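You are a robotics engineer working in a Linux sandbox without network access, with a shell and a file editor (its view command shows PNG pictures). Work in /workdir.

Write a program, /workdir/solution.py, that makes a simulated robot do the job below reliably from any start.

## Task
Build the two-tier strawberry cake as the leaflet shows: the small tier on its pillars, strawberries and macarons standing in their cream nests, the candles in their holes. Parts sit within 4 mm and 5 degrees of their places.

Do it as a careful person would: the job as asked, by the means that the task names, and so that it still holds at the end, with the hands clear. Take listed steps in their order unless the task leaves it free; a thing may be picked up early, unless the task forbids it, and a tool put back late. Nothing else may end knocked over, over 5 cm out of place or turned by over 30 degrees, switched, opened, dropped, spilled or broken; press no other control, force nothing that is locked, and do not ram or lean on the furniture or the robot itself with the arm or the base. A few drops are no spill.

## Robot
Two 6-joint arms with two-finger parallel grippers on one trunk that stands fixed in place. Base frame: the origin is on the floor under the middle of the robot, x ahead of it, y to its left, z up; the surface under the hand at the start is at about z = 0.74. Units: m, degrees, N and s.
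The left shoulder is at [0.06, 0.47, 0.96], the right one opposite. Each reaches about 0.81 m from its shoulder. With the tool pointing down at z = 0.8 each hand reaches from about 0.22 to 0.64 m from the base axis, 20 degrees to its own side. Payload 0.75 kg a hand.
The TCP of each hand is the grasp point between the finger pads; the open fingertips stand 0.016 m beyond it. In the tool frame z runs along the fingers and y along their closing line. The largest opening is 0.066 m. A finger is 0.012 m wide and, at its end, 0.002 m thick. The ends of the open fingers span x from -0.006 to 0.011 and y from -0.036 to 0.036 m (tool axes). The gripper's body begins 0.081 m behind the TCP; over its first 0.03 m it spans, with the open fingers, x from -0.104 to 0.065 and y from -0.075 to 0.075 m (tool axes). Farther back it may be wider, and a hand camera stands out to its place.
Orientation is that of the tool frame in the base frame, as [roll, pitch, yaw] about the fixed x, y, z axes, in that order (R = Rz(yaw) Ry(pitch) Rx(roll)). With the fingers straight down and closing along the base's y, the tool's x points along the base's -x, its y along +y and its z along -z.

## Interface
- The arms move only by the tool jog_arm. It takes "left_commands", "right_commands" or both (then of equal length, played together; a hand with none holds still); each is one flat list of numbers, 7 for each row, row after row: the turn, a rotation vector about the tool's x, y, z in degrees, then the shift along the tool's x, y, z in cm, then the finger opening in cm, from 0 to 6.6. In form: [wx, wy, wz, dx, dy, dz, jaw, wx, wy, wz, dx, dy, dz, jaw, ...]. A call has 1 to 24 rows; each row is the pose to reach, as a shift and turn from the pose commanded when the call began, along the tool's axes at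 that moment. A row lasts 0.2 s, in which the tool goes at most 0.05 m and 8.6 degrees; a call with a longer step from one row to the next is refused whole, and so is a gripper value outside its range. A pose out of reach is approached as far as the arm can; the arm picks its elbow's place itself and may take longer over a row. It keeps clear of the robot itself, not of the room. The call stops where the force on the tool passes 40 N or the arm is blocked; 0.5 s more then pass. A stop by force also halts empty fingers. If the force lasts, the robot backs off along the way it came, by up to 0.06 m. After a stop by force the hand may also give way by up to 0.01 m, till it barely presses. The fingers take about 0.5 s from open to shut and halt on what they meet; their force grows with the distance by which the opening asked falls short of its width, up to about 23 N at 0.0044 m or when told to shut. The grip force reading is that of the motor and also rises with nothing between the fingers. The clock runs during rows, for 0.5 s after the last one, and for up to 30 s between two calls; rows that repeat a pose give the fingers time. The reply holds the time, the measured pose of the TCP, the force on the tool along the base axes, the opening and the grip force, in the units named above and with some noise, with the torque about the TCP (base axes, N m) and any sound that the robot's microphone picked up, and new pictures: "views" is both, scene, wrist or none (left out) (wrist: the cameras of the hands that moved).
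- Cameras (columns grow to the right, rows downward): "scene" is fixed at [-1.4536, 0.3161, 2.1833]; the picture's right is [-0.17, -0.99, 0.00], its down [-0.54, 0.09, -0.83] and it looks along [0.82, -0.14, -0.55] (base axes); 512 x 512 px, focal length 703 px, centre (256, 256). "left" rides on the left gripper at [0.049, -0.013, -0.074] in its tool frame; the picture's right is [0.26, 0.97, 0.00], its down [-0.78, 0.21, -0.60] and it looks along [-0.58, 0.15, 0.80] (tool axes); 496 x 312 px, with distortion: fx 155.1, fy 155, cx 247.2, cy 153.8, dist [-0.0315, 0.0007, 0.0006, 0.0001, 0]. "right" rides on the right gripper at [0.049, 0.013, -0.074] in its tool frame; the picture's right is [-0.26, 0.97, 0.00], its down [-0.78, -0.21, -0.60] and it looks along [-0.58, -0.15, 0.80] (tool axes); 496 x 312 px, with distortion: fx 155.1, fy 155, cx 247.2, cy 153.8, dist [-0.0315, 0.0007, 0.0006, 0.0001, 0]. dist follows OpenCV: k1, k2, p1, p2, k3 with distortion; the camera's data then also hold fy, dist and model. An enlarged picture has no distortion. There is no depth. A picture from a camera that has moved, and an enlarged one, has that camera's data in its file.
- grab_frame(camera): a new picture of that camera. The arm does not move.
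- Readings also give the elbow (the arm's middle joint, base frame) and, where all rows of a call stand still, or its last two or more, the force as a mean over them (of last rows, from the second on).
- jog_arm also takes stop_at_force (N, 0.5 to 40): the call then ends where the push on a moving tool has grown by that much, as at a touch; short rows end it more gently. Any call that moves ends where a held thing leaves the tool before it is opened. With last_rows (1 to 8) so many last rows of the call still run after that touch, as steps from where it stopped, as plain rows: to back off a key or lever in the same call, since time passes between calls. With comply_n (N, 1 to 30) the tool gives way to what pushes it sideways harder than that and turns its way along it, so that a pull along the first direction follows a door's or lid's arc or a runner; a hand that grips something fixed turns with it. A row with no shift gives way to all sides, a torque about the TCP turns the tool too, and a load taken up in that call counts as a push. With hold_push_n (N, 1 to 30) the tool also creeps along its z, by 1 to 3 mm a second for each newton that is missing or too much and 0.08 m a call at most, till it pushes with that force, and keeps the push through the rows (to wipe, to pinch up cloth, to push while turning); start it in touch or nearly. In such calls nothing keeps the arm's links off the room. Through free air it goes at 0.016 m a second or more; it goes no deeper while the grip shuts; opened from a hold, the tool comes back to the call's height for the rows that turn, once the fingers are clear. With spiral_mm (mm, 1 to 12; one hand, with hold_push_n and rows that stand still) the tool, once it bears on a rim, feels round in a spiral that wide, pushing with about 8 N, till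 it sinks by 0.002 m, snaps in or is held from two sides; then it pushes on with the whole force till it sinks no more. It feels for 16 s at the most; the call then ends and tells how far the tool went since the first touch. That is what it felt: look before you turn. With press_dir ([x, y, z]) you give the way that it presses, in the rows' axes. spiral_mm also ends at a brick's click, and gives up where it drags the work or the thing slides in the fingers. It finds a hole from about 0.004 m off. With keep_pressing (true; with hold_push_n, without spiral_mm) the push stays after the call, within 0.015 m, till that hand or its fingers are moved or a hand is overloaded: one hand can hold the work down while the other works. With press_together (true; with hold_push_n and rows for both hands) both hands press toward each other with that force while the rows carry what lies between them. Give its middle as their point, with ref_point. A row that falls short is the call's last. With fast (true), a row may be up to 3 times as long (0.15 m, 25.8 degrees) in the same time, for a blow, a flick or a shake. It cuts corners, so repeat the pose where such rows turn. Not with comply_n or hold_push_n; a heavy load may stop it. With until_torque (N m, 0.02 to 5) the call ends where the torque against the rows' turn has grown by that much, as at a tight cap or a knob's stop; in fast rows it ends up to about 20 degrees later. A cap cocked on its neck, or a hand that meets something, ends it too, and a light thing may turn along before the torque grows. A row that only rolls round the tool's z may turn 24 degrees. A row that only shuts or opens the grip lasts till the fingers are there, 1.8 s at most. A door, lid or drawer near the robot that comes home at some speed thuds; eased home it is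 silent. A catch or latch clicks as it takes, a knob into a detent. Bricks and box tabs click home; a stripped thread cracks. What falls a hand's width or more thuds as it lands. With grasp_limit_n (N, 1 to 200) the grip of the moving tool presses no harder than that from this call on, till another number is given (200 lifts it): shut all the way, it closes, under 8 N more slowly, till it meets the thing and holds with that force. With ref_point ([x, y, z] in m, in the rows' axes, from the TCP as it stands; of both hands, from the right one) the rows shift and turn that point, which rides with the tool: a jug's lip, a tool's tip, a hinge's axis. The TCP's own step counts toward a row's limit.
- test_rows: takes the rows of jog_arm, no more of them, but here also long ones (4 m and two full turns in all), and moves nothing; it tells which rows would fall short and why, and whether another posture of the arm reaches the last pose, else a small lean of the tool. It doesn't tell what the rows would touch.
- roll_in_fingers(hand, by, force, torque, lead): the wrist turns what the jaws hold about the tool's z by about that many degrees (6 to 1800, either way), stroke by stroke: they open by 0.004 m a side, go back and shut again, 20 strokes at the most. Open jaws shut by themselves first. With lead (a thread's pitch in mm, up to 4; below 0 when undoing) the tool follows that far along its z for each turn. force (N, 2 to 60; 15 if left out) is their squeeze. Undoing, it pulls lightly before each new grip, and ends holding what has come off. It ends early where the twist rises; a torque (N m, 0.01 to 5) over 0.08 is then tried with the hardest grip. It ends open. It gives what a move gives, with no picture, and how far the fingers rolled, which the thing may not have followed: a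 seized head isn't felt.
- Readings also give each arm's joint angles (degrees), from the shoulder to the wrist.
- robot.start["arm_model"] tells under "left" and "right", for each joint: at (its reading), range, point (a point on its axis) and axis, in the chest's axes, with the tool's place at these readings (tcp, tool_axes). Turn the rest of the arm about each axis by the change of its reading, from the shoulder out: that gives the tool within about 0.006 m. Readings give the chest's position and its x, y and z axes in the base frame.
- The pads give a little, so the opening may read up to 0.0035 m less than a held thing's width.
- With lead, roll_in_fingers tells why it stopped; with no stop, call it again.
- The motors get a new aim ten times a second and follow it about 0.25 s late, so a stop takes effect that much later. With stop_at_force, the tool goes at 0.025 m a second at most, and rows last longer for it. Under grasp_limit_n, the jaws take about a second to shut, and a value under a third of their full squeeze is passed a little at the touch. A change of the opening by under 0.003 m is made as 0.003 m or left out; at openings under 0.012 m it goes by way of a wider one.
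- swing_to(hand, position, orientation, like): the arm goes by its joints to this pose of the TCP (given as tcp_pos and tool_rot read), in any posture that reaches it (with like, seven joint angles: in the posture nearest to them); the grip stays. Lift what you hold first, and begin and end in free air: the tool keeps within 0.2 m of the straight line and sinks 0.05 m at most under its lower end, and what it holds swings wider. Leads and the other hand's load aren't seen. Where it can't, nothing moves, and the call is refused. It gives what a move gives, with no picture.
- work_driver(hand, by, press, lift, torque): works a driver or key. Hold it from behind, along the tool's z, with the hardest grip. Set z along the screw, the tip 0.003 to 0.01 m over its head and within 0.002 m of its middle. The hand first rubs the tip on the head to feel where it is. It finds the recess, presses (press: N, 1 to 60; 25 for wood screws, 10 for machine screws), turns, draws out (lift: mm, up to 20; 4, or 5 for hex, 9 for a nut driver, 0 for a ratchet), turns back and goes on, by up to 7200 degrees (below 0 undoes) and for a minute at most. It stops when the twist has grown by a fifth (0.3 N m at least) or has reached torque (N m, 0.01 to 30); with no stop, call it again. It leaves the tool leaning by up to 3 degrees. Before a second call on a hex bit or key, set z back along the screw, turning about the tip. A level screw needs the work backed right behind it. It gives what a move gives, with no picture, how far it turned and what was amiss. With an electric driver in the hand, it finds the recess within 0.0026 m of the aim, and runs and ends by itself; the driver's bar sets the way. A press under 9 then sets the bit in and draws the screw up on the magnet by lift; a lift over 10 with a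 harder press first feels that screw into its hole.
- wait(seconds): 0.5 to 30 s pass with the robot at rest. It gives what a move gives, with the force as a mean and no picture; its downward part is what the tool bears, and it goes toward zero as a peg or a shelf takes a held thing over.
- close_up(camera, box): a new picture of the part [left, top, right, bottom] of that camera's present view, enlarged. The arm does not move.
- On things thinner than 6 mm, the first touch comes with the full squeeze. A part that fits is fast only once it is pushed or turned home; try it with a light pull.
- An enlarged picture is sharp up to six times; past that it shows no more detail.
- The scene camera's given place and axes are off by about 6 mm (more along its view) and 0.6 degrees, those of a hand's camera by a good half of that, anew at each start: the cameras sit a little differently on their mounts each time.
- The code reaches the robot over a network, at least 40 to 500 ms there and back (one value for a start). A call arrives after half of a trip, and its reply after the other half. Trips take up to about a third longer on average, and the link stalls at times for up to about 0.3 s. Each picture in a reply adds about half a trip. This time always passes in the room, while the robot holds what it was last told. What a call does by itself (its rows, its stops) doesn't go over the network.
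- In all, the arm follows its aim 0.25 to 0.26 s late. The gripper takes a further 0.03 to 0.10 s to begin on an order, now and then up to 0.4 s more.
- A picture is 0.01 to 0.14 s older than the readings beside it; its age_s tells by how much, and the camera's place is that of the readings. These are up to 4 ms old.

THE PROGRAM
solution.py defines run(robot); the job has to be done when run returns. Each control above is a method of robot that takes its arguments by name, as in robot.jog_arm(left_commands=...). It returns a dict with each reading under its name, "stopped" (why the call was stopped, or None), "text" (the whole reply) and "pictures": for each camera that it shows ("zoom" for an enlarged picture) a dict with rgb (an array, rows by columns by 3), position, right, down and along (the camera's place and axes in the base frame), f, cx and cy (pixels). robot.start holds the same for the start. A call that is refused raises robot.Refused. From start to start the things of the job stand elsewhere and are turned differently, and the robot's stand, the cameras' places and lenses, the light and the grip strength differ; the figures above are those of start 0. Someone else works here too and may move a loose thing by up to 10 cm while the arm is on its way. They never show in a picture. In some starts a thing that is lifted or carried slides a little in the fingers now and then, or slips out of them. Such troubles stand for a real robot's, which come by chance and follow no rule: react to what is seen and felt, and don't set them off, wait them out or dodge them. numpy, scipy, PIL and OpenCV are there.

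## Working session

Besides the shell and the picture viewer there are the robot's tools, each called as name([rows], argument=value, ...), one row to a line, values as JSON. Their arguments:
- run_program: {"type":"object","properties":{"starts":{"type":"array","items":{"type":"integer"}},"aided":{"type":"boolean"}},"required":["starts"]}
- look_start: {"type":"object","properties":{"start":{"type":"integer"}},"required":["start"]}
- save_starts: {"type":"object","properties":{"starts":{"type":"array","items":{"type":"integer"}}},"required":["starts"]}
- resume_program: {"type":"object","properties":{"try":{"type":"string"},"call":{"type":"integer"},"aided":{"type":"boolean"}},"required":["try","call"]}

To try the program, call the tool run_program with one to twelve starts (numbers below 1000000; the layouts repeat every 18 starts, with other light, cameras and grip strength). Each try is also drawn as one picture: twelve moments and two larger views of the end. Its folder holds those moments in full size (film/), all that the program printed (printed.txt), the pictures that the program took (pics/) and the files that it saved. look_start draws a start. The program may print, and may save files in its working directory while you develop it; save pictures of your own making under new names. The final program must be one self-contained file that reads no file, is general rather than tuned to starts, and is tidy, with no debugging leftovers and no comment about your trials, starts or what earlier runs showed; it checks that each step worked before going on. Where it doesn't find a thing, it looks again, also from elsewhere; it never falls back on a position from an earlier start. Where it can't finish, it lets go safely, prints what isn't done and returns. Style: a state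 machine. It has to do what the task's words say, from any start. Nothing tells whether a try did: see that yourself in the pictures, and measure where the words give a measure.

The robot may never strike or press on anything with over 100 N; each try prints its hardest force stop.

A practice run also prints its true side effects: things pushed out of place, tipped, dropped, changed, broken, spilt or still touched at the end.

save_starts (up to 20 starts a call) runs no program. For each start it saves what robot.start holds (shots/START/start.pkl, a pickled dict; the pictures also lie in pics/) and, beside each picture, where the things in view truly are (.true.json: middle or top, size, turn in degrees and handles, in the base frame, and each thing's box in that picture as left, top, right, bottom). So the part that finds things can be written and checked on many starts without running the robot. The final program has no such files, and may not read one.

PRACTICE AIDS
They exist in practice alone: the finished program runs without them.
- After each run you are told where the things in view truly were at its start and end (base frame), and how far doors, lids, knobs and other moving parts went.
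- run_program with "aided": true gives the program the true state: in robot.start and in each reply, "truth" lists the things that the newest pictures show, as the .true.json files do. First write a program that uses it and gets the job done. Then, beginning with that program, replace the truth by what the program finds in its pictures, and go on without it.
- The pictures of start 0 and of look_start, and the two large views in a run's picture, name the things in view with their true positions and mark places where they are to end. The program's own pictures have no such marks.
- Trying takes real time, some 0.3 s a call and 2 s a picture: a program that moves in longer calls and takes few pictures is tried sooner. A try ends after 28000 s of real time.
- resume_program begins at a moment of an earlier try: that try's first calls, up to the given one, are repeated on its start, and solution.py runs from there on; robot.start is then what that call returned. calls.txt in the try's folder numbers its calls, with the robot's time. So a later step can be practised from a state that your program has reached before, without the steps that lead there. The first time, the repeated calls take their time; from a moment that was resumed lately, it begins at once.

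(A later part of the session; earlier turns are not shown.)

```bash
cd /workdir; ls; ls src dev runs; cat src/10_geometry.py
```

```text
dev
pics
runs
shots
solution.py
src
start0
dev:
__pycache__
base.py
build.sh
cal0.pkl
cal1.pkl
cal2.pkl
devtools.py
e1.py
fing.py
fit.py
fit2.py
fit3.py
fit4.py
fric.py
kin0.py
lib.py
m.png
m2.png
m3.png
mont.py
p.sh
sc0.png
sc1.png
sc2.png
sum.py
sum2.py
t.py

runs:
002_start1
003_start12
004_start12
005_start12
006_start12
007_start17
008_start17
009_start12
009_start2
009_start7
010_start12
010_start2
010_start7
011_start2

src:
10_geometry.py
20_arm.py
import cv2
import numpy as np
from scipy import ndimage
from scipy.optimize import least_squares
from scipy.spatial.transform import Rotation

X, Y, Z = np.eye(3)
MM = 0.001


class Trouble(Exception):
    """A step did not work; the state machine decides how to go on."""


# ---------------------------------------------------------------------------
# Poses (4 x 4 matrices; metres and degrees; most helpers work on stacks)
# ---------------------------------------------------------------------------

def norm(v):
    return np.linalg.norm(v, axis=-1)


def unit(v):
    return v / np.maximum(norm(v), 1e-12)[..., None]


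def pose(rotation=np.eye(3), position=np.zeros(3)):
    rotation, position = np.asarray(rotation, float), np.asarray(position, float)
    T = np.zeros(np.broadcast_shapes(rotation.shape[:-2], position.shape[:-1]) + (4, 4))
    T[..., :3, :3], T[..., :3, 3], T[..., 3, 3] = rotation, position, 1
    return T


def shift(position):
    return pose(position=position)


def turn(axis, degrees):
    """Turn about the x, y or z axis (axis = 0, 1, 2)."""
    angle = np.radians(degrees)
    i, j = (axis + 1) % 3, (axis + 2) % 3
    T = np.zeros(np.shape(angle) + (4, 4))
    T[..., axis, axis] = T[..., 3, 3] = 1
    T[..., i, i] = T[..., j, j] = np.cos(angle)
    T[..., j, i], T[..., i, j] = np.sin(angle), -np.sin(angle)
    return T


def invert(T):
    back = np.swapaxes(T[..., :3, :3], -1, -2)
    return pose(back, -(back @ T[..., :3, 3:])[..., 0])


def apply(T, points):
    """Points [n, 3] carried by each of the poses T: [..., n, 3]."""
    return np.asarray(points, float) @ np.swapaxes(T[..., :3, :3], -1, -2) + T[..., None, :3, 3]


def place_of(T):
    return T[..., :3, 3]


def axis_of(T):
    return T[..., :3, 2]


def nudge(x):
    """Pose from a shift in mm and a rotation vector in degrees."""
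    x = np.asarray(x, float)
    return pose(Rotation.from_rotvec(x[..., 3:], degrees=True).as_matrix(), x[..., :3] * MM)


def as_nudge(T):
    turned = Rotation.from_matrix(T[..., :3, :3]).as_rotvec(degrees=True)
    return np.concatenate([place_of(T) / MM, turned], -1)


def blend(A, B, t):
    """Poses on the straight way from A to B."""
    return A @ nudge(np.multiply.outer(t, as_nudge(invert(A) @ B)))


def frame_along(axis, position=np.zeros(3)):
    """A frame whose z is the axis and whose y is level."""
    axis = unit(np.asarray(axis, float))
    side = np.cross(Z, axis)
    side = unit(np.where(norm(side)[..., None] < 1e-6, Y, side))
    return pose(np.stack([np.cross(side, axis), side, axis], -1), position)


def angle_between(a, b):
    return np.degrees(np.arccos(np.clip(np.sum(unit(a) * unit(b), -1), -1, 1)))


def heading(v):
    return np.degrees(np.arctan2(v[..., 1], v[..., 0]))


def circle(count, start=0.0):
    angle = np.radians(start) + np.arange(count) * 2 * np.pi / count
    return np.stack([np.cos(angle), np.sin(angle), 0 * angle], -1)


def combinations(*choices):
    return [c.ravel() for c in np.meshgrid(*choices, indexing='ij')]


def ease(t):
    return t * t * (3 - 2 * t)
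```

```bash
cd /workdir; cat src/20_arm.py; cat dev/devtools.py dev/build.sh dev/e1.py dev/p.sh
```

```text
# ---------------------------------------------------------------------------
# The arms: kinematics, and motion that makes up for sag and joint friction
# ---------------------------------------------------------------------------

UPPER_ARM = np.array([0.0595, 0, 0.3])
FOREARM = 0.3
WRIST_TO_TCP = 0.1998
JOINT_LOW = np.array([-120, -70, 25, -165, 9, -167.0])
JOINT_HIGH = np.array([120, 66, 160, 165, 120, 167.0])
PARK = np.array([0, -35, 110, 0, 85, 0.0])
OPEN = 0.066
SAG = np.array([0, 0.18, 0.22, 1.1, 0.6, 0])             # degrees per N m of weight
FRICTION = np.array([0.35, 0.7, 0.62, 0.25, 0.25, 0.35])   # half the dead band, degrees


class Arm:
    """One arm. Poses and joints are true ones: the readings plus calibrated offsets."""

    def __init__(self, robot, name):
        self.robot, self.name = robot, name
        self.side = 1 if name == 'left' else -1
        self.shoulder = np.array([0.06, 0.47 * self.side, 0.96])
        self.offsets = np.zeros(6)
        self.load = (0.0, np.zeros(3))          # mass and its place in the tool frame
        self.held = None
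        self.take(robot.start)
        self.stated_mount = invert(self.read_pose) @ camera_pose(robot.start['pictures'][name])
        self.mount = self.stated_mount
        self.jaw = self.width
        # For each joint: reading - aim = lag . (1, weight torque, -direction of travel)
        self.lag = np.stack([np.zeros(6), SAG, FRICTION], 1)
        self.lag_doubt = np.stack([np.diag([0.1, 0.3 * s, 0.3 * f]) ** 2 for s, f in zip(SAG, FRICTION)])
        self.forget_aim()

    # Kinematics

    def links(self, q):
        """The frames of the six joints and of the tool."""
        q, s = np.asarray(q, float), self.side
        steps = [shift(self.shoulder) @ turn(2, -s * q[..., 0]), turn(1, q[..., 1]),
                 shift(UPPER_ARM) @ turn(1, q[..., 2]), shift(FOREARM * Z) @ turn(2, -s * q[..., 3]),
                 turn(1, q[..., 4]), turn(2, -s * q[..., 5]), shift(WRIST_TO_TCP * Z)]
        frames = steps[:1]
        for step in steps[1:]:
            frames.append(frames[-1] @ step)
        return frames

    def forward(self, q):
        return self.links(q)[-1]

    def solve(self, T):
        """Joint angles for tool poses; nan where the arm is too short."""
        s, upper = self.side, norm(UPPER_ARM)
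        wrist = place_of(T) - WRIST_TO_TCP * axis_of(T) - self.shoulder
        cosine = (norm(wrist) ** 2 - upper ** 2 - FOREARM ** 2) / (2 * upper * FOREARM)
        bend = np.arccos(np.where(np.abs(cosine) <= 1, cosine, np.nan))
        kink = np.arctan2(UPPER_ARM[0], UPPER_ARM[2])
        lean = (np.arctan2(norm(wrist[..., :2]), wrist[..., 2]) - kink
                - np.arctan2(FOREARM * np.sin(bend), upper + FOREARM * np.cos(bend)))
        M = invert(turn(2, heading(wrist)) @ turn(1, np.degrees(lean + bend + kink))) @ T
        return np.degrees(np.stack([
            -s * np.arctan2(wrist[..., 1], wrist[..., 0]), lean, bend + kink,
            -s * np.arctan2(M[..., 1, 2], M[..., 0, 2]), np.arccos(np.clip(M[..., 2, 2], -1, 1)),
            -s * np.arctan2(M[..., 2, 1], -M[..., 2, 0])], -1))

    def within_limits(self, q, slack=0.0):
        read = q - self.offsets
        return np.all((read > JOINT_LOW - slack) & (read < JOINT_HIGH + slack), -1)

    def weight_torques(self, q):
        frames = self.links(q)
        masses = [(1, 0.8, 0.65 * UPPER_ARM), (2, 0.32, 0.105 * Z), (3, 0.41, -0.06 * Z), (4, 0.12, 0.045 * Z),
                  (5, 0.55, [-0.01, 0, 0.11]), (6, *self.load)]
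        torques = np.zeros(np.shape(q))
        for j in range(1, 6):
            axis = frames[j][..., :3, 1] if j in (1, 2, 4) else -self.side * axis_of(frames[j])
            for link, mass, at in masses:
                if link >= j:
                    lever = place_of(frames[link] @ shift(at)) - place_of(frames[j])
                    torques[..., j] += np.sum(np.cross(lever, -9.81 * mass * Z) * axis, -1)
        return torques

    @property
    def q(self):
        return self.read_q + self.offsets

    @property
    def tool(self):
        return self.forward(self.q)

    # Talking to the robot

    def take(self, reply):
        turned = Rotation.from_euler('xyz', reply[self.name + '_tool_rot'], degrees=True)
        self.read_pose = pose(turned.as_matrix(), reply[self.name + '_tcp_pos'])
        self.width = reply[self.name + '_gripper_width']
        self.force = np.array(reply[self.name + '_ft_force'])
        rounded = np.delete(np.array(reply[self.name + '_joint angles'], float), 2)
        finer = self.solve(self.read_pose)
        self.read_q = finer if np.all(np.abs(finer - rounded) < 1.5) else rounded

    def aims(self, read_q, direction):
        lag = self.lag[:, 0] + self.lag[:, 1] * self.weight_torques(read_q) - self.lag[:, 2] * direction
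        return read_q - lag

    def forget_aim(self):
        """The robot has set its own aim (at the start or at a stop): take it to be where the arm is."""
        self.aim = self.aims(self.read_q, 0)
        self.aim_known = False

    def renew_aim(self):
        """In free air: give the robot an absolute aim, since rows only count from the last one."""
        aim = self.aims(self.read_q, 0)
        T = self.forward(aim)
        angles = Rotation.from_matrix(T[:3, :3]).as_euler('xyz', degrees=True)
        try:
            self.take(self.robot.swing_to(hand=self.name, position=place_of(T).tolist(),
                                          orientation=angles.tolist(), like=np.insert(aim, 2, 0).tolist()))
        except self.robot.Refused:
            return
        self.aim, self.aim_known = aim, True

    def send(self, aims, **options):
        """Play joint aims as rows; raises Trouble where the robot ends the call early."""
        aims = list(aims)
        while aims:
            rows, begin = [], self.forward(self.aim)
            while aims and len(rows) < 24:
                step = as_nudge(invert(self.forward(self.aim)) @ self.forward(aims[0]))
                size = max(norm(step[:3]) / 47, norm(step[3:]) / 8.2)
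                self.aim = aims.pop(0) if size <= 1 else self.aim + (aims[0] - self.aim) / np.ceil(size + 0.1)
                row = as_nudge(invert(begin) @ self.forward(self.aim))
                rows.append([*row[3:], *row[:3] / 10, float(np.clip(self.jaw * 100, 0, 6.6))])
            try:
                reply = self.robot.jog_arm(**{self.name + '_commands': np.ravel(rows).tolist()}, **options)
            except self.robot.Refused as refusal:
                self.forget_aim()
                raise Trouble(f'the {self.name} arm refused a move: {refusal}')
            self.take(reply)
            if reply['stopped'] or 'out of reach' in reply['text']:
                self.forget_aim()
                raise Trouble(f"the {self.name} arm stopped: {reply['stopped'] or 'out of reach'}")

    def follow(self, path, learn=True, **options):
        """Move through true joint angles, one set for each row, beginning at the present ones."""
        path = np.asarray(path) - self.offsets
        speed = np.diff(path, axis=0)
        travel = np.abs(speed).sum(0)
        speed = speed / np.maximum(np.abs(speed).max(0), 1e-9)
        direction = np.clip(speed * 20, -1, 1) * (travel > 0.02)
        direction = np.vstack([direction[:1], direction, direction[-1:], direction[-1:], np.zeros(6)])
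        path = np.vstack([path, np.tile(path[-1], (3, 1))])
        before = self.read_q
        self.send(self.aims(path, direction), **options)
        if learn:
            self.learn(before, path[-1], direction[-2])

    def learn(self, before, wanted, direction):
        """Refine each joint's sag and friction from where it came to rest (a Kalman filter)."""
        torques = self.weight_torques(wanted)
        for j in np.nonzero(np.abs(direction) == 1)[0]:
            travel = abs(wanted[j] - before[j])
            self.lag_doubt[j] += np.diag([1, 0, 0.5]) * (0.02 + 0.004 * min(travel, 20)) ** 2
            terms = np.array([1, torques[j], -direction[j]])
            gain = self.lag_doubt[j] @ terms
            gain /= terms @ gain + (0.02 + 0.006 * min(travel, 20)) ** 2
            self.lag[j] += gain * np.clip(self.read_q[j] - wanted[j], -0.6, 0.6)
            self.lag_doubt[j] -= np.outer(gain, terms @ self.lag_doubt[j])

    def swing(self, goal):
        """Move straight in joint space."""
        way = self.forward(np.linspace(self.q, goal, 21))
        steps = as_nudge(invert(way[:-1]) @ way[1:])
        rows = max(norm(steps[:, :3]).max() * 20 / 28, norm(steps[:, 3:]).max() * 20 / 5.3,
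                   np.abs(goal - self.q).max() / 6)
        self.follow(self.q + np.outer(ease(np.linspace(0, 1, int(rows) + 4)), goal - self.q))

    def glide(self, goal, speed=0.04, **options):
        """Move the tool along a straight line."""
        step = as_nudge(invert(self.tool) @ goal)
        rows = max(norm(step[:3]) * MM / speed / 0.2, norm(step[3:]) / 3)
        path = self.solve(blend(self.tool, goal, ease(np.linspace(0, 1, int(rows) + 3))))
        if not self.within_limits(path, slack=3.5).all() or np.abs(np.diff(path, axis=0)).max() > 25:
            raise Trouble(f'the {self.name} arm cannot follow that line')
        self.follow(path, **options)

    def settle(self, goal, within=0.5 * MM, speed=0.04, tries=5, point=np.zeros(3)):
        """Glide to a pose, then correct until a point of the tool is that close to its place."""
        for _ in range(tries):
            self.glide(goal, speed)
            miss = norm(apply(self.tool, [point]) - apply(goal, [point]))[0]
            if miss < within:
                break
        return miss

    def set_jaw(self, opening, force=None):
        self.jaw = opening
        self.send([self.aim] * 3, **({} if force is None else {'grasp_limit_n': force}))

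    def look(self, box=(0, 0, 496, 312)):
        """An enlarged picture, with the true pose of the camera."""
        picture = self.robot.close_up(camera=self.name, box=[int(b) for b in box])['pictures']['zoom']
        finer = self.solve(camera_pose(picture) @ invert(self.stated_mount))
        if np.all(np.abs(finer - self.read_q) < 1.5):
            self.read_q = finer
        return View(picture, self)


def camera_pose(picture):
    u, _, v = np.linalg.svd(np.stack([picture['right'], picture['down'], picture['along']], 1))
    return pose(u @ v, picture['position'])
import pickle, time, traceback
np.set_printoptions(precision=2,suppress=True,linewidth=200)
class Rec:
    def __init__(s,robot):
        s.r=robot; s.log=[('start',{},robot.start)]; s.start=robot.start; s.Refused=robot.Refused; s.last=robot.start
    def __getattr__(s,n):
        def f(**k):
            r=getattr(s.r,n)(**k); s.log.append((n,k,r))
            if 'time_s' in r: s.last=r
            return r
        return f
    def save(s,name='log.pkl'): pickle.dump(s.log,open(name,'wb'))
def radial(arm,p,tilt,roll=0,daz=0):
    p=np.asarray(p,float); return shift(p)@turn(2,heading(p-arm.shoulder)+daz)@turn(1,180-tilt)@turn(2,roll)
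def truth(r,name): return [t for t in r['truth'] if name in t['name']]
def run(robot):
    rb=Rec(robot)
    try: experiment(rb)
    except Exception: print(traceback.format_exc()[-1200:])
    rb.save(); print('.'*1600)
#!/bin/bash
# usage: dev/build.sh [experiment.py]  -> solution.py
cd /workdir; python3 - "$@" <<'P'
import glob,sys
parts=[open(f).read().strip('\n') for f in sorted(glob.glob('src/*.py'))]
lib='\n\n\n'.join(parts)+'\n'
open('dev/lib.py','w').write(lib)
if len(sys.argv)>1: lib+='\n\n'+open('dev/devtools.py').read()+'\n\n'+open(sys.argv[1]).read()
open('solution.py','w').write(lib); compile(lib,'solution.py','exec')
P
def experiment(rb):
    L=Arm(rb,'left'); R=Arm(rb,'right'); rng=np.random.default_rng(0)
    for A in (L,R): A.renew_aim(); A.swing(PARK)
    for A in (L,R):
        for k in range(5):
            T=radial(A,[rng.uniform(.45,.55),A.side*rng.uniform(0,.1),0.97],rng.uniform(40,50),0,rng.uniform(-15,15)); A.swing(A.solve(T))
            e=lambda T:(place_of(A.tool)-place_of(T))/MM
            print('swing',e(T),A.q-A.solve(T)); s=''
            for i in range(4): A.glide(T); s+=' %.2f'%norm(e(T))
            print('  settle',s); s=''
            for dz in (-0.03,-0.04,-0.05,-0.055,-0.06,-0.08):
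                G=shift(dz*Z)@T; A.glide(G); s+=str(e(G))
            print('  down',s); s=''
            for d in ([1,0,0],[0,1,0],[-1,-1,0],[2,2,0],[0,0,2],[0,0,30]):
                G=shift(np.array(d)*MM)@G; A.glide(G); s+=' %.2f'%norm(e(G))
            print('  small',s)
        print(A.lag.T); A.swing(PARK)
#!/bin/bash
d=$(ls -d /workdir/runs/*_start$1* | tail -1); grep -v '^\.\.\.\.' $d/printed.txt | sed 's/  */ /g'
```

```bash
cd /workdir; cat dev/base.py dev/fit.py dev/mont.py; ls shots/0 shots/0/pics runs/011_start2; cat runs/011_start2/printed.txt | grep -v '^\.\.\.' | head -50
```

```text
import numpy as np, cv2, pickle, os, sys
from scipy.spatial.transform import Rotation as Rot
np.set_printoptions(precision=4,suppress=True,linewidth=200)
def rpy(a): return Rot.from_euler('xyz',a,degrees=True).as_matrix()
def rv(v): return Rot.from_rotvec(v,degrees=True).as_matrix()
def logR(R): return Rot.from_matrix(R).as_rotvec(degrees=True)
DOWN=np.diag([-1.,1,-1])
def tool(yaw=0,pitch=0,roll=0):
    # yaw: heading of camera; pitch>0: fingers point forward
    return rv([0,0,yaw])@rv([0,-pitch,0])@rv([roll,0,0])@DOWN
class Rec:
    def __init__(s,robot):
        s.r=robot; s.log=[('start',{},robot.start)]; s.last=robot.start; s.start=robot.start; s.Refused=robot.Refused
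    def __getattr__(s,n):
        def f(**k):
            r=getattr(s.r,n)(**k); s.log.append((n,k,r))
            if 'left_tcp_pos' in r: s.last=r
            return r
        return f
    def save(s,name='log.pkl'): pickle.dump(s.log,open(name,'wb'))
class Arm:
    def __init__(s,rb,h):
        s.rb=rb; s.h=h; s.cp,s.cR=s.pose(); s.jaw=6.6
    def pose(s):
        r=s.rb.last; return np.array(r[s.h+'_tcp_pos']),rpy(r[s.h+'_tool_rot'])
    def go(s,p,R=None,jaw=None,step=0.04,hold=1,**kw):
        p=np.array(p,float); R=s.cR if R is None else R
        if jaw is not None: s.jaw=jaw
        d=s.cR.T@(p-s.cp); w=logR(s.cR.T@R)
        n=max(1,int(np.ceil(max(np.linalg.norm(d)/step,np.linalg.norm(w)/8))))
        if n+hold>24:
            s.go((s.cp+p)/2,s.cR@rv(w/2),step=step,hold=0); return s.go(p,R,step=step,hold=hold,**kw)
        rows=[]
        for i in list(range(1,n+1))+[n]*hold: rows+=[*(w*i/n),*(d*100*i/n),s.jaw]
        r=s.rb.jog_arm(**{s.h+'_commands':[float(x) for x in rows]},**kw)
        s.cp,s.cR=p,R
        if r['stopped']: print('STOP',r['stopped'])
        return r
    def err(s):
        p,R=s.pose(); return (p-s.cp)*1000, logR(R@s.cR.T)
def proj(pic,P):
    d=np.asarray(P,float)-pic['position']; x=d@pic['right']/(d@pic['along']); y=d@pic['down']/(d@pic['along'])
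    if 'dist' in pic and pic['dist'] is not None:
        k=pic['dist']; r2=x*x+y*y; f=1+k[0]*r2+k[1]*r2*r2
        x,y=x*f+2*k[2]*x*y+k[3]*(r2+2*x*x),y*f+k[2]*(r2+2*y*y)+2*k[3]*x*y
    return np.stack([pic['cx']+pic['f']*x,pic['cy']+pic.get('fy',pic['f'])*y],-1)
def zoom(rb,h,pic,P,half):
    u=proj(pic,P); u=np.clip(u,half,[496-half,312-half])
    return rb.close_up(camera=h,box=[int(u[0]-half),int(u[1]-half),int(u[0]+half),int(u[1]+half)])
SIDE={'left':1,'right':-1}
LIM=np.array([[-175,175],[-104,70],[2,178],[-175,175],[-105,126],[-175,175.]])
def Rz(a): c,s=np.cos(np.radians(a)),np.sin(np.radians(a)); return np.array([[c,-s,0],[s,c,0],[0,0,1.]])
def Ry(a): c,s=np.cos(np.radians(a)),np.sin(np.radians(a)); return np.array([[c,0,s],[0,1,0],[-s,0,c]])
def Rx(a): c,s=np.cos(np.radians(a)),np.sin(np.radians(a)); return np.array([[1,0,0],[0,c,-s],[0,s,c]])
def fk(h,q,full=False):
    s=SIDE[h]; sh=np.array([0.06,0.47*s,0.96])
    R1=Rz(-s*q[0]); R2=R1@Ry(q[1]); el=sh+R2@[0.0595,0,0.3]; R3=R2@Ry(q[2]); wr=el+R3@[0,0,0.3]
    R4=R3@Rz(-s*q[3]); R5=R4@Ry(q[4]); R6=R5@Rz(-s*q[5]); p=wr+R6@[0,0,0.1998]
    if full: return p,R6,[sh,sh,el,wr,wr,wr],[-s*R1[:,2],R2[:,1],R3[:,1],-s*R4[:,2],R5[:,1],-s*R6[:,2]]
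    return p,R6
def ik(h,p,R):
    s=SIDE[h]; w=np.asarray(p)-R[:,2]*0.1998-[0.06,0.47*s,0.96]
    q0=-s*np.degrees(np.arctan2(w[1],w[0])); r=np.hypot(w[0],w[1]); d=np.linalg.norm(w); a=np.hypot(.0595,.3); b=.3
    c=(d*d-a*a-b*b)/(2*a*b)
    if abs(c)>1: return []
    e=np.arccos(c); off=np.degrees(np.arctan2(.0595,.3))
    q1=np.degrees(np.arctan2(r,w[2])-np.arctan2(b*np.sin(e),a+b*np.cos(e)))-off; q2=np.degrees(e)+off
    M=(Rz(-s*q0)@Ry(q1+q2)).T@R; out=[]
    for sg in (1,-1):
        q4=sg*np.degrees(np.arccos(np.clip(M[2,2],-1,1))); q3=-s*np.degrees(np.arctan2(sg*M[1,2],sg*M[0,2])); q5=-s*np.degrees(np.arctan2(sg*M[2,1],-sg*M[2,0]))
        q=np.array([q0,q1,q2,q3,q4,q5])
        if np.all(q>LIM[:,0]) and np.all(q<LIM[:,1]): out.append(q)
    return out
def qof(r,h): return np.delete(np.array(r[h+'_joint angles']),2)
def radial(h,p,tilt,roll=0,daz=0):
    az=np.degrees(np.arctan2(p[1]-0.47*SIDE[h],p[0]-0.06))+daz
    return Rz(az)@Ry(180-tilt)@Rz(roll)
def campose(h):
    s=SIDE[h]; R=np.array([[0.2555*s,0.9668,0],[-0.7755,0.2052*s,-0.597],[-0.577,0.1527*s,0.8022]]).T
    u,_,v=np.linalg.svd(R); return np.array([0.0487,-0.0128*s,-0.0735]),u@v
def szoom(rb,P,half=43):
    u=proj(rb.start['pictures']['scene'],P); u=np.clip(u,half,512-half)
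    return rb.close_up(camera='scene',box=[int(u[0]-half),int(u[1]-half),int(u[0]+half),int(u[1]+half)])
def rectify(pic,O,ex,ey,half,res):
    n=int(2*half/res); a=(np.arange(n)+.5)*res-half; X,Y=np.meshgrid(a,-a)
    u=proj(pic,np.asarray(O)+X[...,None]*ex+Y[...,None]*ey).astype(np.float32)-0.5
    return cv2.remap(pic['rgb'],u[...,0],u[...,1],cv2.INTER_CUBIC)
def grid(im,half,res,step=0.01):
    im=np.ascontiguousarray(im); o=im.copy()
    for k in range(-int(half/step),int(half/step)+1):
        x=int(round((k*step+half)/res-.5)); c=(255,0,0) if k%5==0 else (0,0,0)
        cv2.line(o,(x,0),(x,im.shape[0]),c,1); cv2.line(o,(0,x),(im.shape[1],x),c,1)
    return cv2.addWeighted(im,.7,o,.3,0)
def pics(run):
    import glob
    f=glob.glob(f'/workdir/runs/{run:03d}_*/log.pkl')[0]
    return [(p,r) for n,k,r in pickle.load(open(f,'rb'))[1:] for p in r.get('pictures',{}).values()]
def eul(R): return [float(x) for x in Rot.from_matrix(R).as_euler('xyz',degrees=True)]
def swing(A,p,R,q=None):
    if q is None:
        q0=qof(A.rb.last,A.h); qs=ik(A.h,p,R); q=min(qs,key=lambda q:np.abs(q-q0).sum())
    t=A.rb.last['time_s']
    r=A.rb.swing_to(hand=A.h,position=[float(x) for x in p],orientation=eul(R),like=[float(x) for x in np.insert(q,2,0)])
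    A.cp,A.cR=np.array(p,float),R
    print('swing',q,qof(r,A.h)-q,A.err()[0],round(r['time_s']-t,1),r['stopped'])
    return r
def loadpic(f):
    import json
    p={k:(np.array(v) if isinstance(v,list) else v) for k,v in json.load(open(f[:-4]+'.json')).items()}; p['rgb']=cv2.imread(f)[...,::-1].copy(); return p
def jgo(A,q,hold=1,jaw=None,**kw):
    if jaw is not None: A.jaw=jaw
    if not hasattr(A,'q'): A.q=qof(A.rb.last,A.h)
    q0=A.q; n=1
    while True:
        P=[fk(A.h,q0+(q-q0)*i/n) for i in range(n+1)]
        if all(np.linalg.norm(a[0]-b[0])<0.045 and np.linalg.norm(logR(a[1].T@b[1]))<8 for a,b in zip(P,P[1:])) and np.abs(q-q0).max()/n<10: break
        n+=1
    P=P[1:]+[P[-1]]*hold
    while P:
        rows=[]; part,P=P[:24],P[24:]
        for p,R in part: rows+=[*logR(A.cR.T@R),*(A.cR.T@(p-A.cp)*100),A.jaw]
        r=A.rb.jog_arm(**{A.h+'_commands':[float(x) for x in rows]},**kw); A.cp,A.cR=part[-1]
        if r['stopped'] or 'out of reach' in r['text']: print('STOP',r['stopped'],[l for l in r['text'].split('\n') if 'reach' in l])
    A.q=q; return r
def ik1(h,p,R):
    qs=[q for q in ik(h,p,R) if q[4]>12 and q[2]>30 and q[1]<66 and abs(q[5])<168 and abs(q[3])<168]
    return qs[0] if qs else None
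def campic(h,p,R):
    c,Rc=campose(h); M=R@Rc
    return dict(position=p+R@c,right=M[:,0],down=M[:,1],along=M[:,2],f=155.1,fy=155.,cx=247.2,cy=153.8,dist=[-0.0315,0.0007,0.0006,0.0001,0])
def zoomon(rb,h,pic,P,pad=4):
    u=proj(pic,P); lo=np.maximum(u.min(0)-pad,0); hi=np.minimum(u.max(0)+pad,[496,312])
    return rb.close_up(camera=h,box=[int(lo[0]),int(lo[1]),int(hi[0]),int(hi[1])])
def truth(r,name): return [t for t in r['truth'] if name in t['name']]
import sys; sys.path.insert(0,'/workdir/dev')
from base import *
from scipy.optimize import least_squares
def unit(v): return v/np.linalg.norm(v,axis=-1,keepdims=True)
class Pic:
    def __init__(s,p):
        s.p=p; s.f=p['f']; s.c=np.array([p['cx'],p['cy']]); s.t=np.array(p['position']); M=np.stack([p['right'],p['down'],p['along']],1); u,_,v=np.linalg.svd(M); s.R=u@v
        im=cv2.GaussianBlur(p['rgb'].astype(np.float32),(0,0),0.7); R,G,B=im[...,0],im[...,1],im[...,2]; S=R+G+B
        s.ch={'m':(R+B-2*G)/(S+10),'v':S/765*.5,'b':(B-R)/(S+10)}; s.V=S/3; s.h,s.w=S.shape
    def proj(s,X,t=None,R=None):
        d=(X-(s.t if t is None else t))@(s.R if R is None else R); return s.c+s.f*d[...,:2]/d[...,2:]
    def samp(s,im,u): u=(u-0.5).astype(np.float32); return cv2.remap(im,u[...,0],u[...,1],cv2.INTER_LINEAR,borderMode=cv2.BORDER_CONSTANT,borderValue=float('nan'))
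def circ(n): a=(np.arange(n)+.5)*2*np.pi/n; return np.stack([np.cos(a),np.sin(a),0*a],1)
Z=np.array([0,0,1.])
G0=dict(rc=0.0849,rr=0.018,rt=0.0035,rz=0.003,sc=0.088,sa=0.0132,sb=0.0152,R=0.107,hc=0.0424,hr=0.0075,hz=-0.002,bz=-0.070,br=0.13,st=0.0035,Rz=-0.0005)
def model(g,C,sel=None):
    # cake frame, origin top centre; returns X, outward dir N, kind
    X=[];N=[];K=[]
    def tube(c,t,r,k):
        n=unit(np.cross(t,c-C))
        for s in (1,-1): X.append(c+s*r*n); N.append(s*n); K.append(np.full(len(c),k))
    for k in range(4):
        Q=Rz(45+90*k); e=circ(24); tube(Q@[g['rc'],0,g['rz']]+g['rr']*e,np.cross(Z,e),g['rt'],0)
        X.append(Q@[g['hc'],0,g['hz']]+g['hr']*e); N.append(e); K.append(np.full(24,2))
        Q=Rz(90*k); l=np.linspace(-.65,.65,6)[:,None]
        for s in (1,-1):
            tube((np.array([g['sc']+s*g['sa'],0,g['rz']])+l*[0,g['sb'],0])@Q.T,Q[:,1]+0*l,g['st'],1)
            tube((np.array([g['sc'],s*g['sb'],g['rz']])+l*[g['sa'],0,0])@Q.T,Q[:,0]+0*l,g['st'],1)
    e=circ(120); X.append(e*g['R']+Z*g['Rz']); N.append(e); K.append(np.full(120,3))
    X.append(e*g['br']+Z*g['bz']); N.append(e); K.append(np.full(120,4))
    return np.vstack(X),np.vstack(N),np.concatenate(K)
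def measure(P,t,R,g,rng):
    X,N,K=model(g,t); u=P.proj(X,t,R)
    T=np.where((K>=2)[:,None],np.cross(Z,N),np.cross(N,X-t)); tt=unit(P.proj(X+1e-4*unit(T),t,R)-u); n=np.stack([tt[:,1],-tt[:,0]],1)
    n*=np.sign(((P.proj(X+1e-4*N,t,R)-u)*n).sum(1))[:,None]
    facing=((t-X)*N).sum(1)
    ok=((X-t)@R[:,2]>0.03)&np.where(K==3,facing<-0.005,True)
    # board edge hidden by the cake
    v=t-X; s=np.clip(-(X[:,:2]*v[:,:2]).sum(1)/(v[:,:2]**2).sum(1),0,(0-X[:,2])/v[:,2]); ok&=~((K==4)&(np.linalg.norm(X[:,:2]+s[:,None]*v[:,:2],axis=1)<0.114))
    ok&=~((K==4)&(facing>-0.0))
    k=np.arange(-rng-3,rng+3.01,.5); U=u[:,None]+k[None,:,None]*n[:,None]
    pm=P.samp(P.ch['m'],U); pv=P.samp(P.ch['v'],U); V=P.samp(P.V,U)
    prof=np.where((K==2)[:,None],pv,np.where((K==3)[:,None],-pm,pm))
    ker=np.array([-1,-2,-3,-3,-2,0,2,3,3,2,1.])/11; gr=np.stack([prof[:,i:i+len(k)-10] for i in range(11)],-1)@ker; gr=np.nan_to_num(gr)
    gr[(V[:,:-10]<55)&(V[:,10:]<55)]=0
    i=np.clip(np.argmax(gr*(1-0.3*np.abs(k[5:-5])/(rng+1)),1),1,gr.shape[1]-2); a=np.arange(len(i)); g0,g1,g2=gr[a,i-1],gr[a,i],gr[a,i+1]
    ok&=(g1>0.025)&(g1>=g0)&(g1>=g2); d=k[5:-5][i]+.5*.5*(g0-g2)/np.minimum(g0-2*g1+g2,-1e-9)
    vmin=np.minimum(V[a,i],V[a,i+10]); ok&=np.where(K==2,(pm[a,i+10]>0.08)&(pm[a,i]>0.08),vmin>np.where(K==4,45,70))
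    return dict(i=np.nonzero(ok)[0],u=(u+d[:,None]*n)[ok],n=n[ok],K=K[ok])
def resid(P,t,R,g,m):
    X=model(g,t)[0][m['i']]; return ((P.proj(X,t,R)-m['u'])*m['n']).sum(1)
def refine(P,t,R,g,ranges=(10,6,4,3,2)):
    for rng in ranges:
        m=measure(P,t,R,g,rng); X=model(g,t)[0][m['i']]
        if len(X)<80: return None
        f=lambda x:((P.proj(X,rv(x[3:])@t+x[:3]/1000,rv(x[3:])@R)-m['u'])*m['n']).sum(1)
        s=least_squares(lambda x:np.r_[f(x),x*.1],np.zeros(6),loss='cauchy',f_scale=rng/5); x=s.x
        t,R=rv(x[3:])@t+x[:3]/1000,rv(x[3:])@R
    return t,R,m,np.median(np.abs(s.fun))
def coarse(P,t,R,g):
    res=0.002; a=np.arange(-0.2,0.2001,res); X,Y=np.meshgrid(a,a); U=P.proj(np.stack([X,Y,0*X],-1),t,R)
    m=np.clip(np.nan_to_num(P.samp(P.ch['m'],U),nan=0.07),0,0.14)-0.07; m[~(P.samp(P.V,U)>60)]=0; m[(np.stack([X,Y,0*X],-1)-t)@R[:,2]<0.02]=0
    best=(-1e9,)
    for yaw in range(-9,10,3):
      for sc in (0.92,1,1.08):
        T=np.zeros((131,131),np.float32); px=lambda p:tuple(np.round((np.asarray(p)[:2]*sc/res+65)*16).astype(int))
        cv2.circle(T,px([0,0]),int(0.116*sc/res*16),-1,-1,8,4); cv2.circle(T,px([0,0]),int(0.107*sc/res*16),.3,-1,8,4)
        for k in range(4):
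            cv2.circle(T,px(Rz(yaw+45+90*k)@[g['rc'],0,0]),int(g['rr']*sc/res*16),-2,3,8,4)
            cv2.polylines(T,[np.array([px(Rz(yaw+90*k)@[g['sc']+i*g['sa'],j*g['sb'],0]) for i,j in((1,1),(1,-1),(-1,-1),(-1,1))])],True,-2,3,8,4)
        c=cv2.matchTemplate(m.astype(np.float32),T,cv2.TM_CCORR)/sc**2; _,v,_,l=cv2.minMaxLoc(c)
        if v>best[0]: best=(v,yaw,sc,a[l[0]+65],a[l[1]+65])
    _,yaw,sc,x,y=best
    return Rz(-yaw)@(t-[x,y,0])/sc,Rz(-yaw)@R
if __name__=='__main__':
    out=[]
    for s in (12,2,7):
        log=pickle.load(open(f'runs/009_start{s}/log.pkl','rb')); tr=truth(log[0][2],'large')[0]; C=np.array(tr['centre']); C[2]=0.815; Q=Rz(tr['yaw'])
        for n,k,r in log:
            if n=='jog_arm': last=r; h='left' if 'left_commands' in k else 'right'
            if n!='close_up': continue
            P=Pic(r['pictures']['zoom']); t,R=coarse(P,Q.T@(P.t-C),Q.T@P.R,G0); o=refine(P,t,R,G0)
            if o is None: print('fail'); continue
            t,R,m,e=o; out.append(dict(s=s,h=h,p=r['pictures']['zoom'],t=t,R=R,C=C,Q=Q,last=last,e=e,n=len(m['i'])))
            if len(out)%12==0: print(s,h,len(m['i']),round(e,2),np.round((Q@t+C-P.t)*1000,1),np.round(logR(Q@R@P.R.T),2))
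    pickle.dump(out,open('dev/cal0.pkl','wb')); print(np.percentile([o['e'] for o in out],[10,50,90,97,100]),np.percentile([o['n'] for o in out],[0,3,10,50]))
import sys, cv2, numpy as np
def mont(ims,cols,out,size=None):
    if size: ims=[cv2.resize(i,None,fx=size/max(i.shape[:2]),fy=size/max(i.shape[:2]),interpolation=cv2.INTER_AREA if size<max(i.shape[:2]) else cv2.INTER_CUBIC) for i in ims]
    h=max(i.shape[0] for i in ims); w=max(i.shape[1] for i in ims)
    rows=(len(ims)+cols-1)//cols
    M=np.zeros((rows*h,cols*w,3),np.uint8)
    for k,i in enumerate(ims): M[k//cols*h:k//cols*h+i.shape[0],k%cols*w:k%cols*w+i.shape[1]]=i
    cv2.imwrite(out,M)
if __name__=='__main__':
    import os
    if os.path.exists('dev/m.png'): os.remove('dev/m.png')
    cols=int(sys.argv[1]); size=int(sys.argv[2]); ims=[]
    for f in sys.argv[3:]:
        i=cv2.imread(f); cv2.putText(i,f.split('/')[-1][:-4],(3,12),0,0.45,(0,255,255),1); ims.append(i)
    mont(ims,cols,'dev/m.png',size or None)
runs/011_start2:
calls.txt
film
film.png
log.pkl
pics
printed.txt
solution.py

shots/0:
pics
start.pkl

shots/0/pics:
000_left.json
000_left.png
000_left.true.json
000_right.json
000_right.png
000_right.true.json
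000_scene.json
000_scene.png
000_scene.true.json
swing [ 2.3  -0.98  5.7 ] [-0.12 -0.04 -0.73  0.21  0.12 -0.22]
  settle  1.47 4.00 1.69 1.41
  down [0.2  0.92 1.  ][0.9  0.32 0.4 ][ 0.   -0.68  0.4 ][-0.1   0.12  0.1 ][ 0.3  -0.78 -0.2 ][ 0.2  -0.28  1.3 ]
  small  2.55 3.38 2.96 2.64 1.21 3.08
swing [-0.73  0.52  0.6 ] [-0.03 -0.28  0.46  0.06 -0.44  0.01]
  settle  1.65 1.12 1.67 2.77
  down [ 1.27  0.42 -0.6 ][-0.23 -1.08  1.3 ][-1.03 -0.88 -0.3 ][0.57 0.62 0.8 ][ 0.47  0.52 -0.8 ][ 1.17 -0.38  1.6 ]
  small  1.78 1.66 0.54 2.31 1.15 2.90
swing [-1.06 -0.91 -0.3 ] [0.1  0.01 0.01 0.1  0.1  0.17]
  settle  2.12 1.07 0.70 0.64
  down [-1.06 -1.21  1.6 ][ 0.54 -0.01  0.6 ][-1.06  0.09 -1.  ][0.64 0.09 0.5 ][1.14 1.09 0.1 ][ 0.24  0.69 -0.3 ]
  small  1.61 0.62 1.66 3.59 0.88 1.66
swing [0.26 0.54 2.2 ] [-0.11 -0.21  0.04  0.37  0.04 -0.17]
  settle  1.54 1.35 2.86 1.69
  down [-0.74 -0.86  1.5 ][1.66 1.24 2.3 ][-0.74  2.14 -2.7 ][ 0.16 -0.36  0.2 ][-1.44 -1.16 -2.6 ][ 0.36 -1.86  1.  ]
  small  0.68 1.12 2.46 1.59 2.15 0.85
swing [ 0.18 -0.85 -1.  ] [ 0.06  0.15 -0.01 -0.02 -0.24 -0.06]
  settle  1.10 0.63 1.30 0.97
  down [ 0.08 -0.25  1.8 ][ 0.68 -1.95  0.6 ][1.28 1.05 0.1 ][ 1.48 -0.35  2.3 ][-0.52 -0.45  0.3 ][-0.92  2.05 -1.3 ]
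  small  3.01 0.74 2.63 3.74 1.31 2.48
[[ 0.13 -0.43 -0.02 -0.25 -0.34  0.3 ]
 [ 0.    0.19  0.3   0.82  0.78  0.  ]
 [ 0.33  0.72  0.45  0.22 -0.61  0.13]]
swing [1.97 2.63 6.3 ] [ 0.09 -0.09 -0.62 -0.31 -0.33  0.1 ]
  settle  2.55 1.90 1.50 0.85
  down [ 0.27 -0.67  0.1 ][-0.23 -0.07  0.5 ][ 1.37 -0.27  0.5 ][-0.13 -0.77  0.8 ][-1.33 -0.87 -5.  ][0.27 1.43 1.3 ]
  small  0.96 1.12 0.97 1.50 5.11 2.67
swing [-1.14  2.17  2.7 ] [ 0.17 -0.19  0.12  0.92 -0.38 -0.74]
  settle  2.74 1.55 1.18 1.05
  down [-0.84 -0.93  0.5 ][0.76 0.67 0.5 ][ 0.06 -1.23 -1.2 ][-0.14  0.27  0.2 ][ 0.36  0.57 -0.8 ][0.56 1.97 1.5 ]
  small  2.44 0.87 3.85 1.34 0.92 1.56
swing [-1.05  0.75 -1.8 ] [ 0.05  0.19 -0.2   0.65  0.45 -0.96]
  settle  0.98 0.49 0.89 0.78
  down [-0.95  0.05 -0.3 ][0.05 0.15 1.6 ][ 0.55 -0.25 -1.8 ][-0.15 -0.25  1.4 ][-0.45 -0.65  1.1 ][-0.15 -0.55  0.5 ]
  small  0.79 1.74 2.87 1.91 1.40 3.45
swing [ 0.59 -1.95  0.3 ] [-0.17 -0.17  0.18 -0.01  0.05  0.03]
  settle  3.01 2.51 1.00 1.27
  down [-0.01  0.75  1.7 ][-1.41  0.25  0.4 ][ 0.49  0.15 -0.6 ][ 0.89 -0.25  1.2 ][ 0.19  0.15 -1.5 ][-0.31 -0.65  1.2 ]
  small  2.20 1.11 1.77 1.26 2.01 1.32
swing [2.42 3.35 4.3 ] [ 0.19  0.22 -0.76 -1.27 -0.21  1.04]
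  settle  1.31 1.48 1.57 2.35
  down [-1.38  0.45 -0.1 ][-0.58  0.35  1.2 ][-0.68  0.15 -1.6 ][-0.58  0.35  0.6 ][ 0.82 -1.05 -0.4 ][ 0.62 -0.45 -0.  ]
  small  1.73 1.17 0.82 2.25 2.14 0.65
[[ 0.07  0.14  0.37  0.16  0.15 -0.04]
 [ 0.    0.14  0.1   1.22  0.5   0.  ]
 [ 0.26  0.74  0.34  0.33  0.18  0.31]]
```

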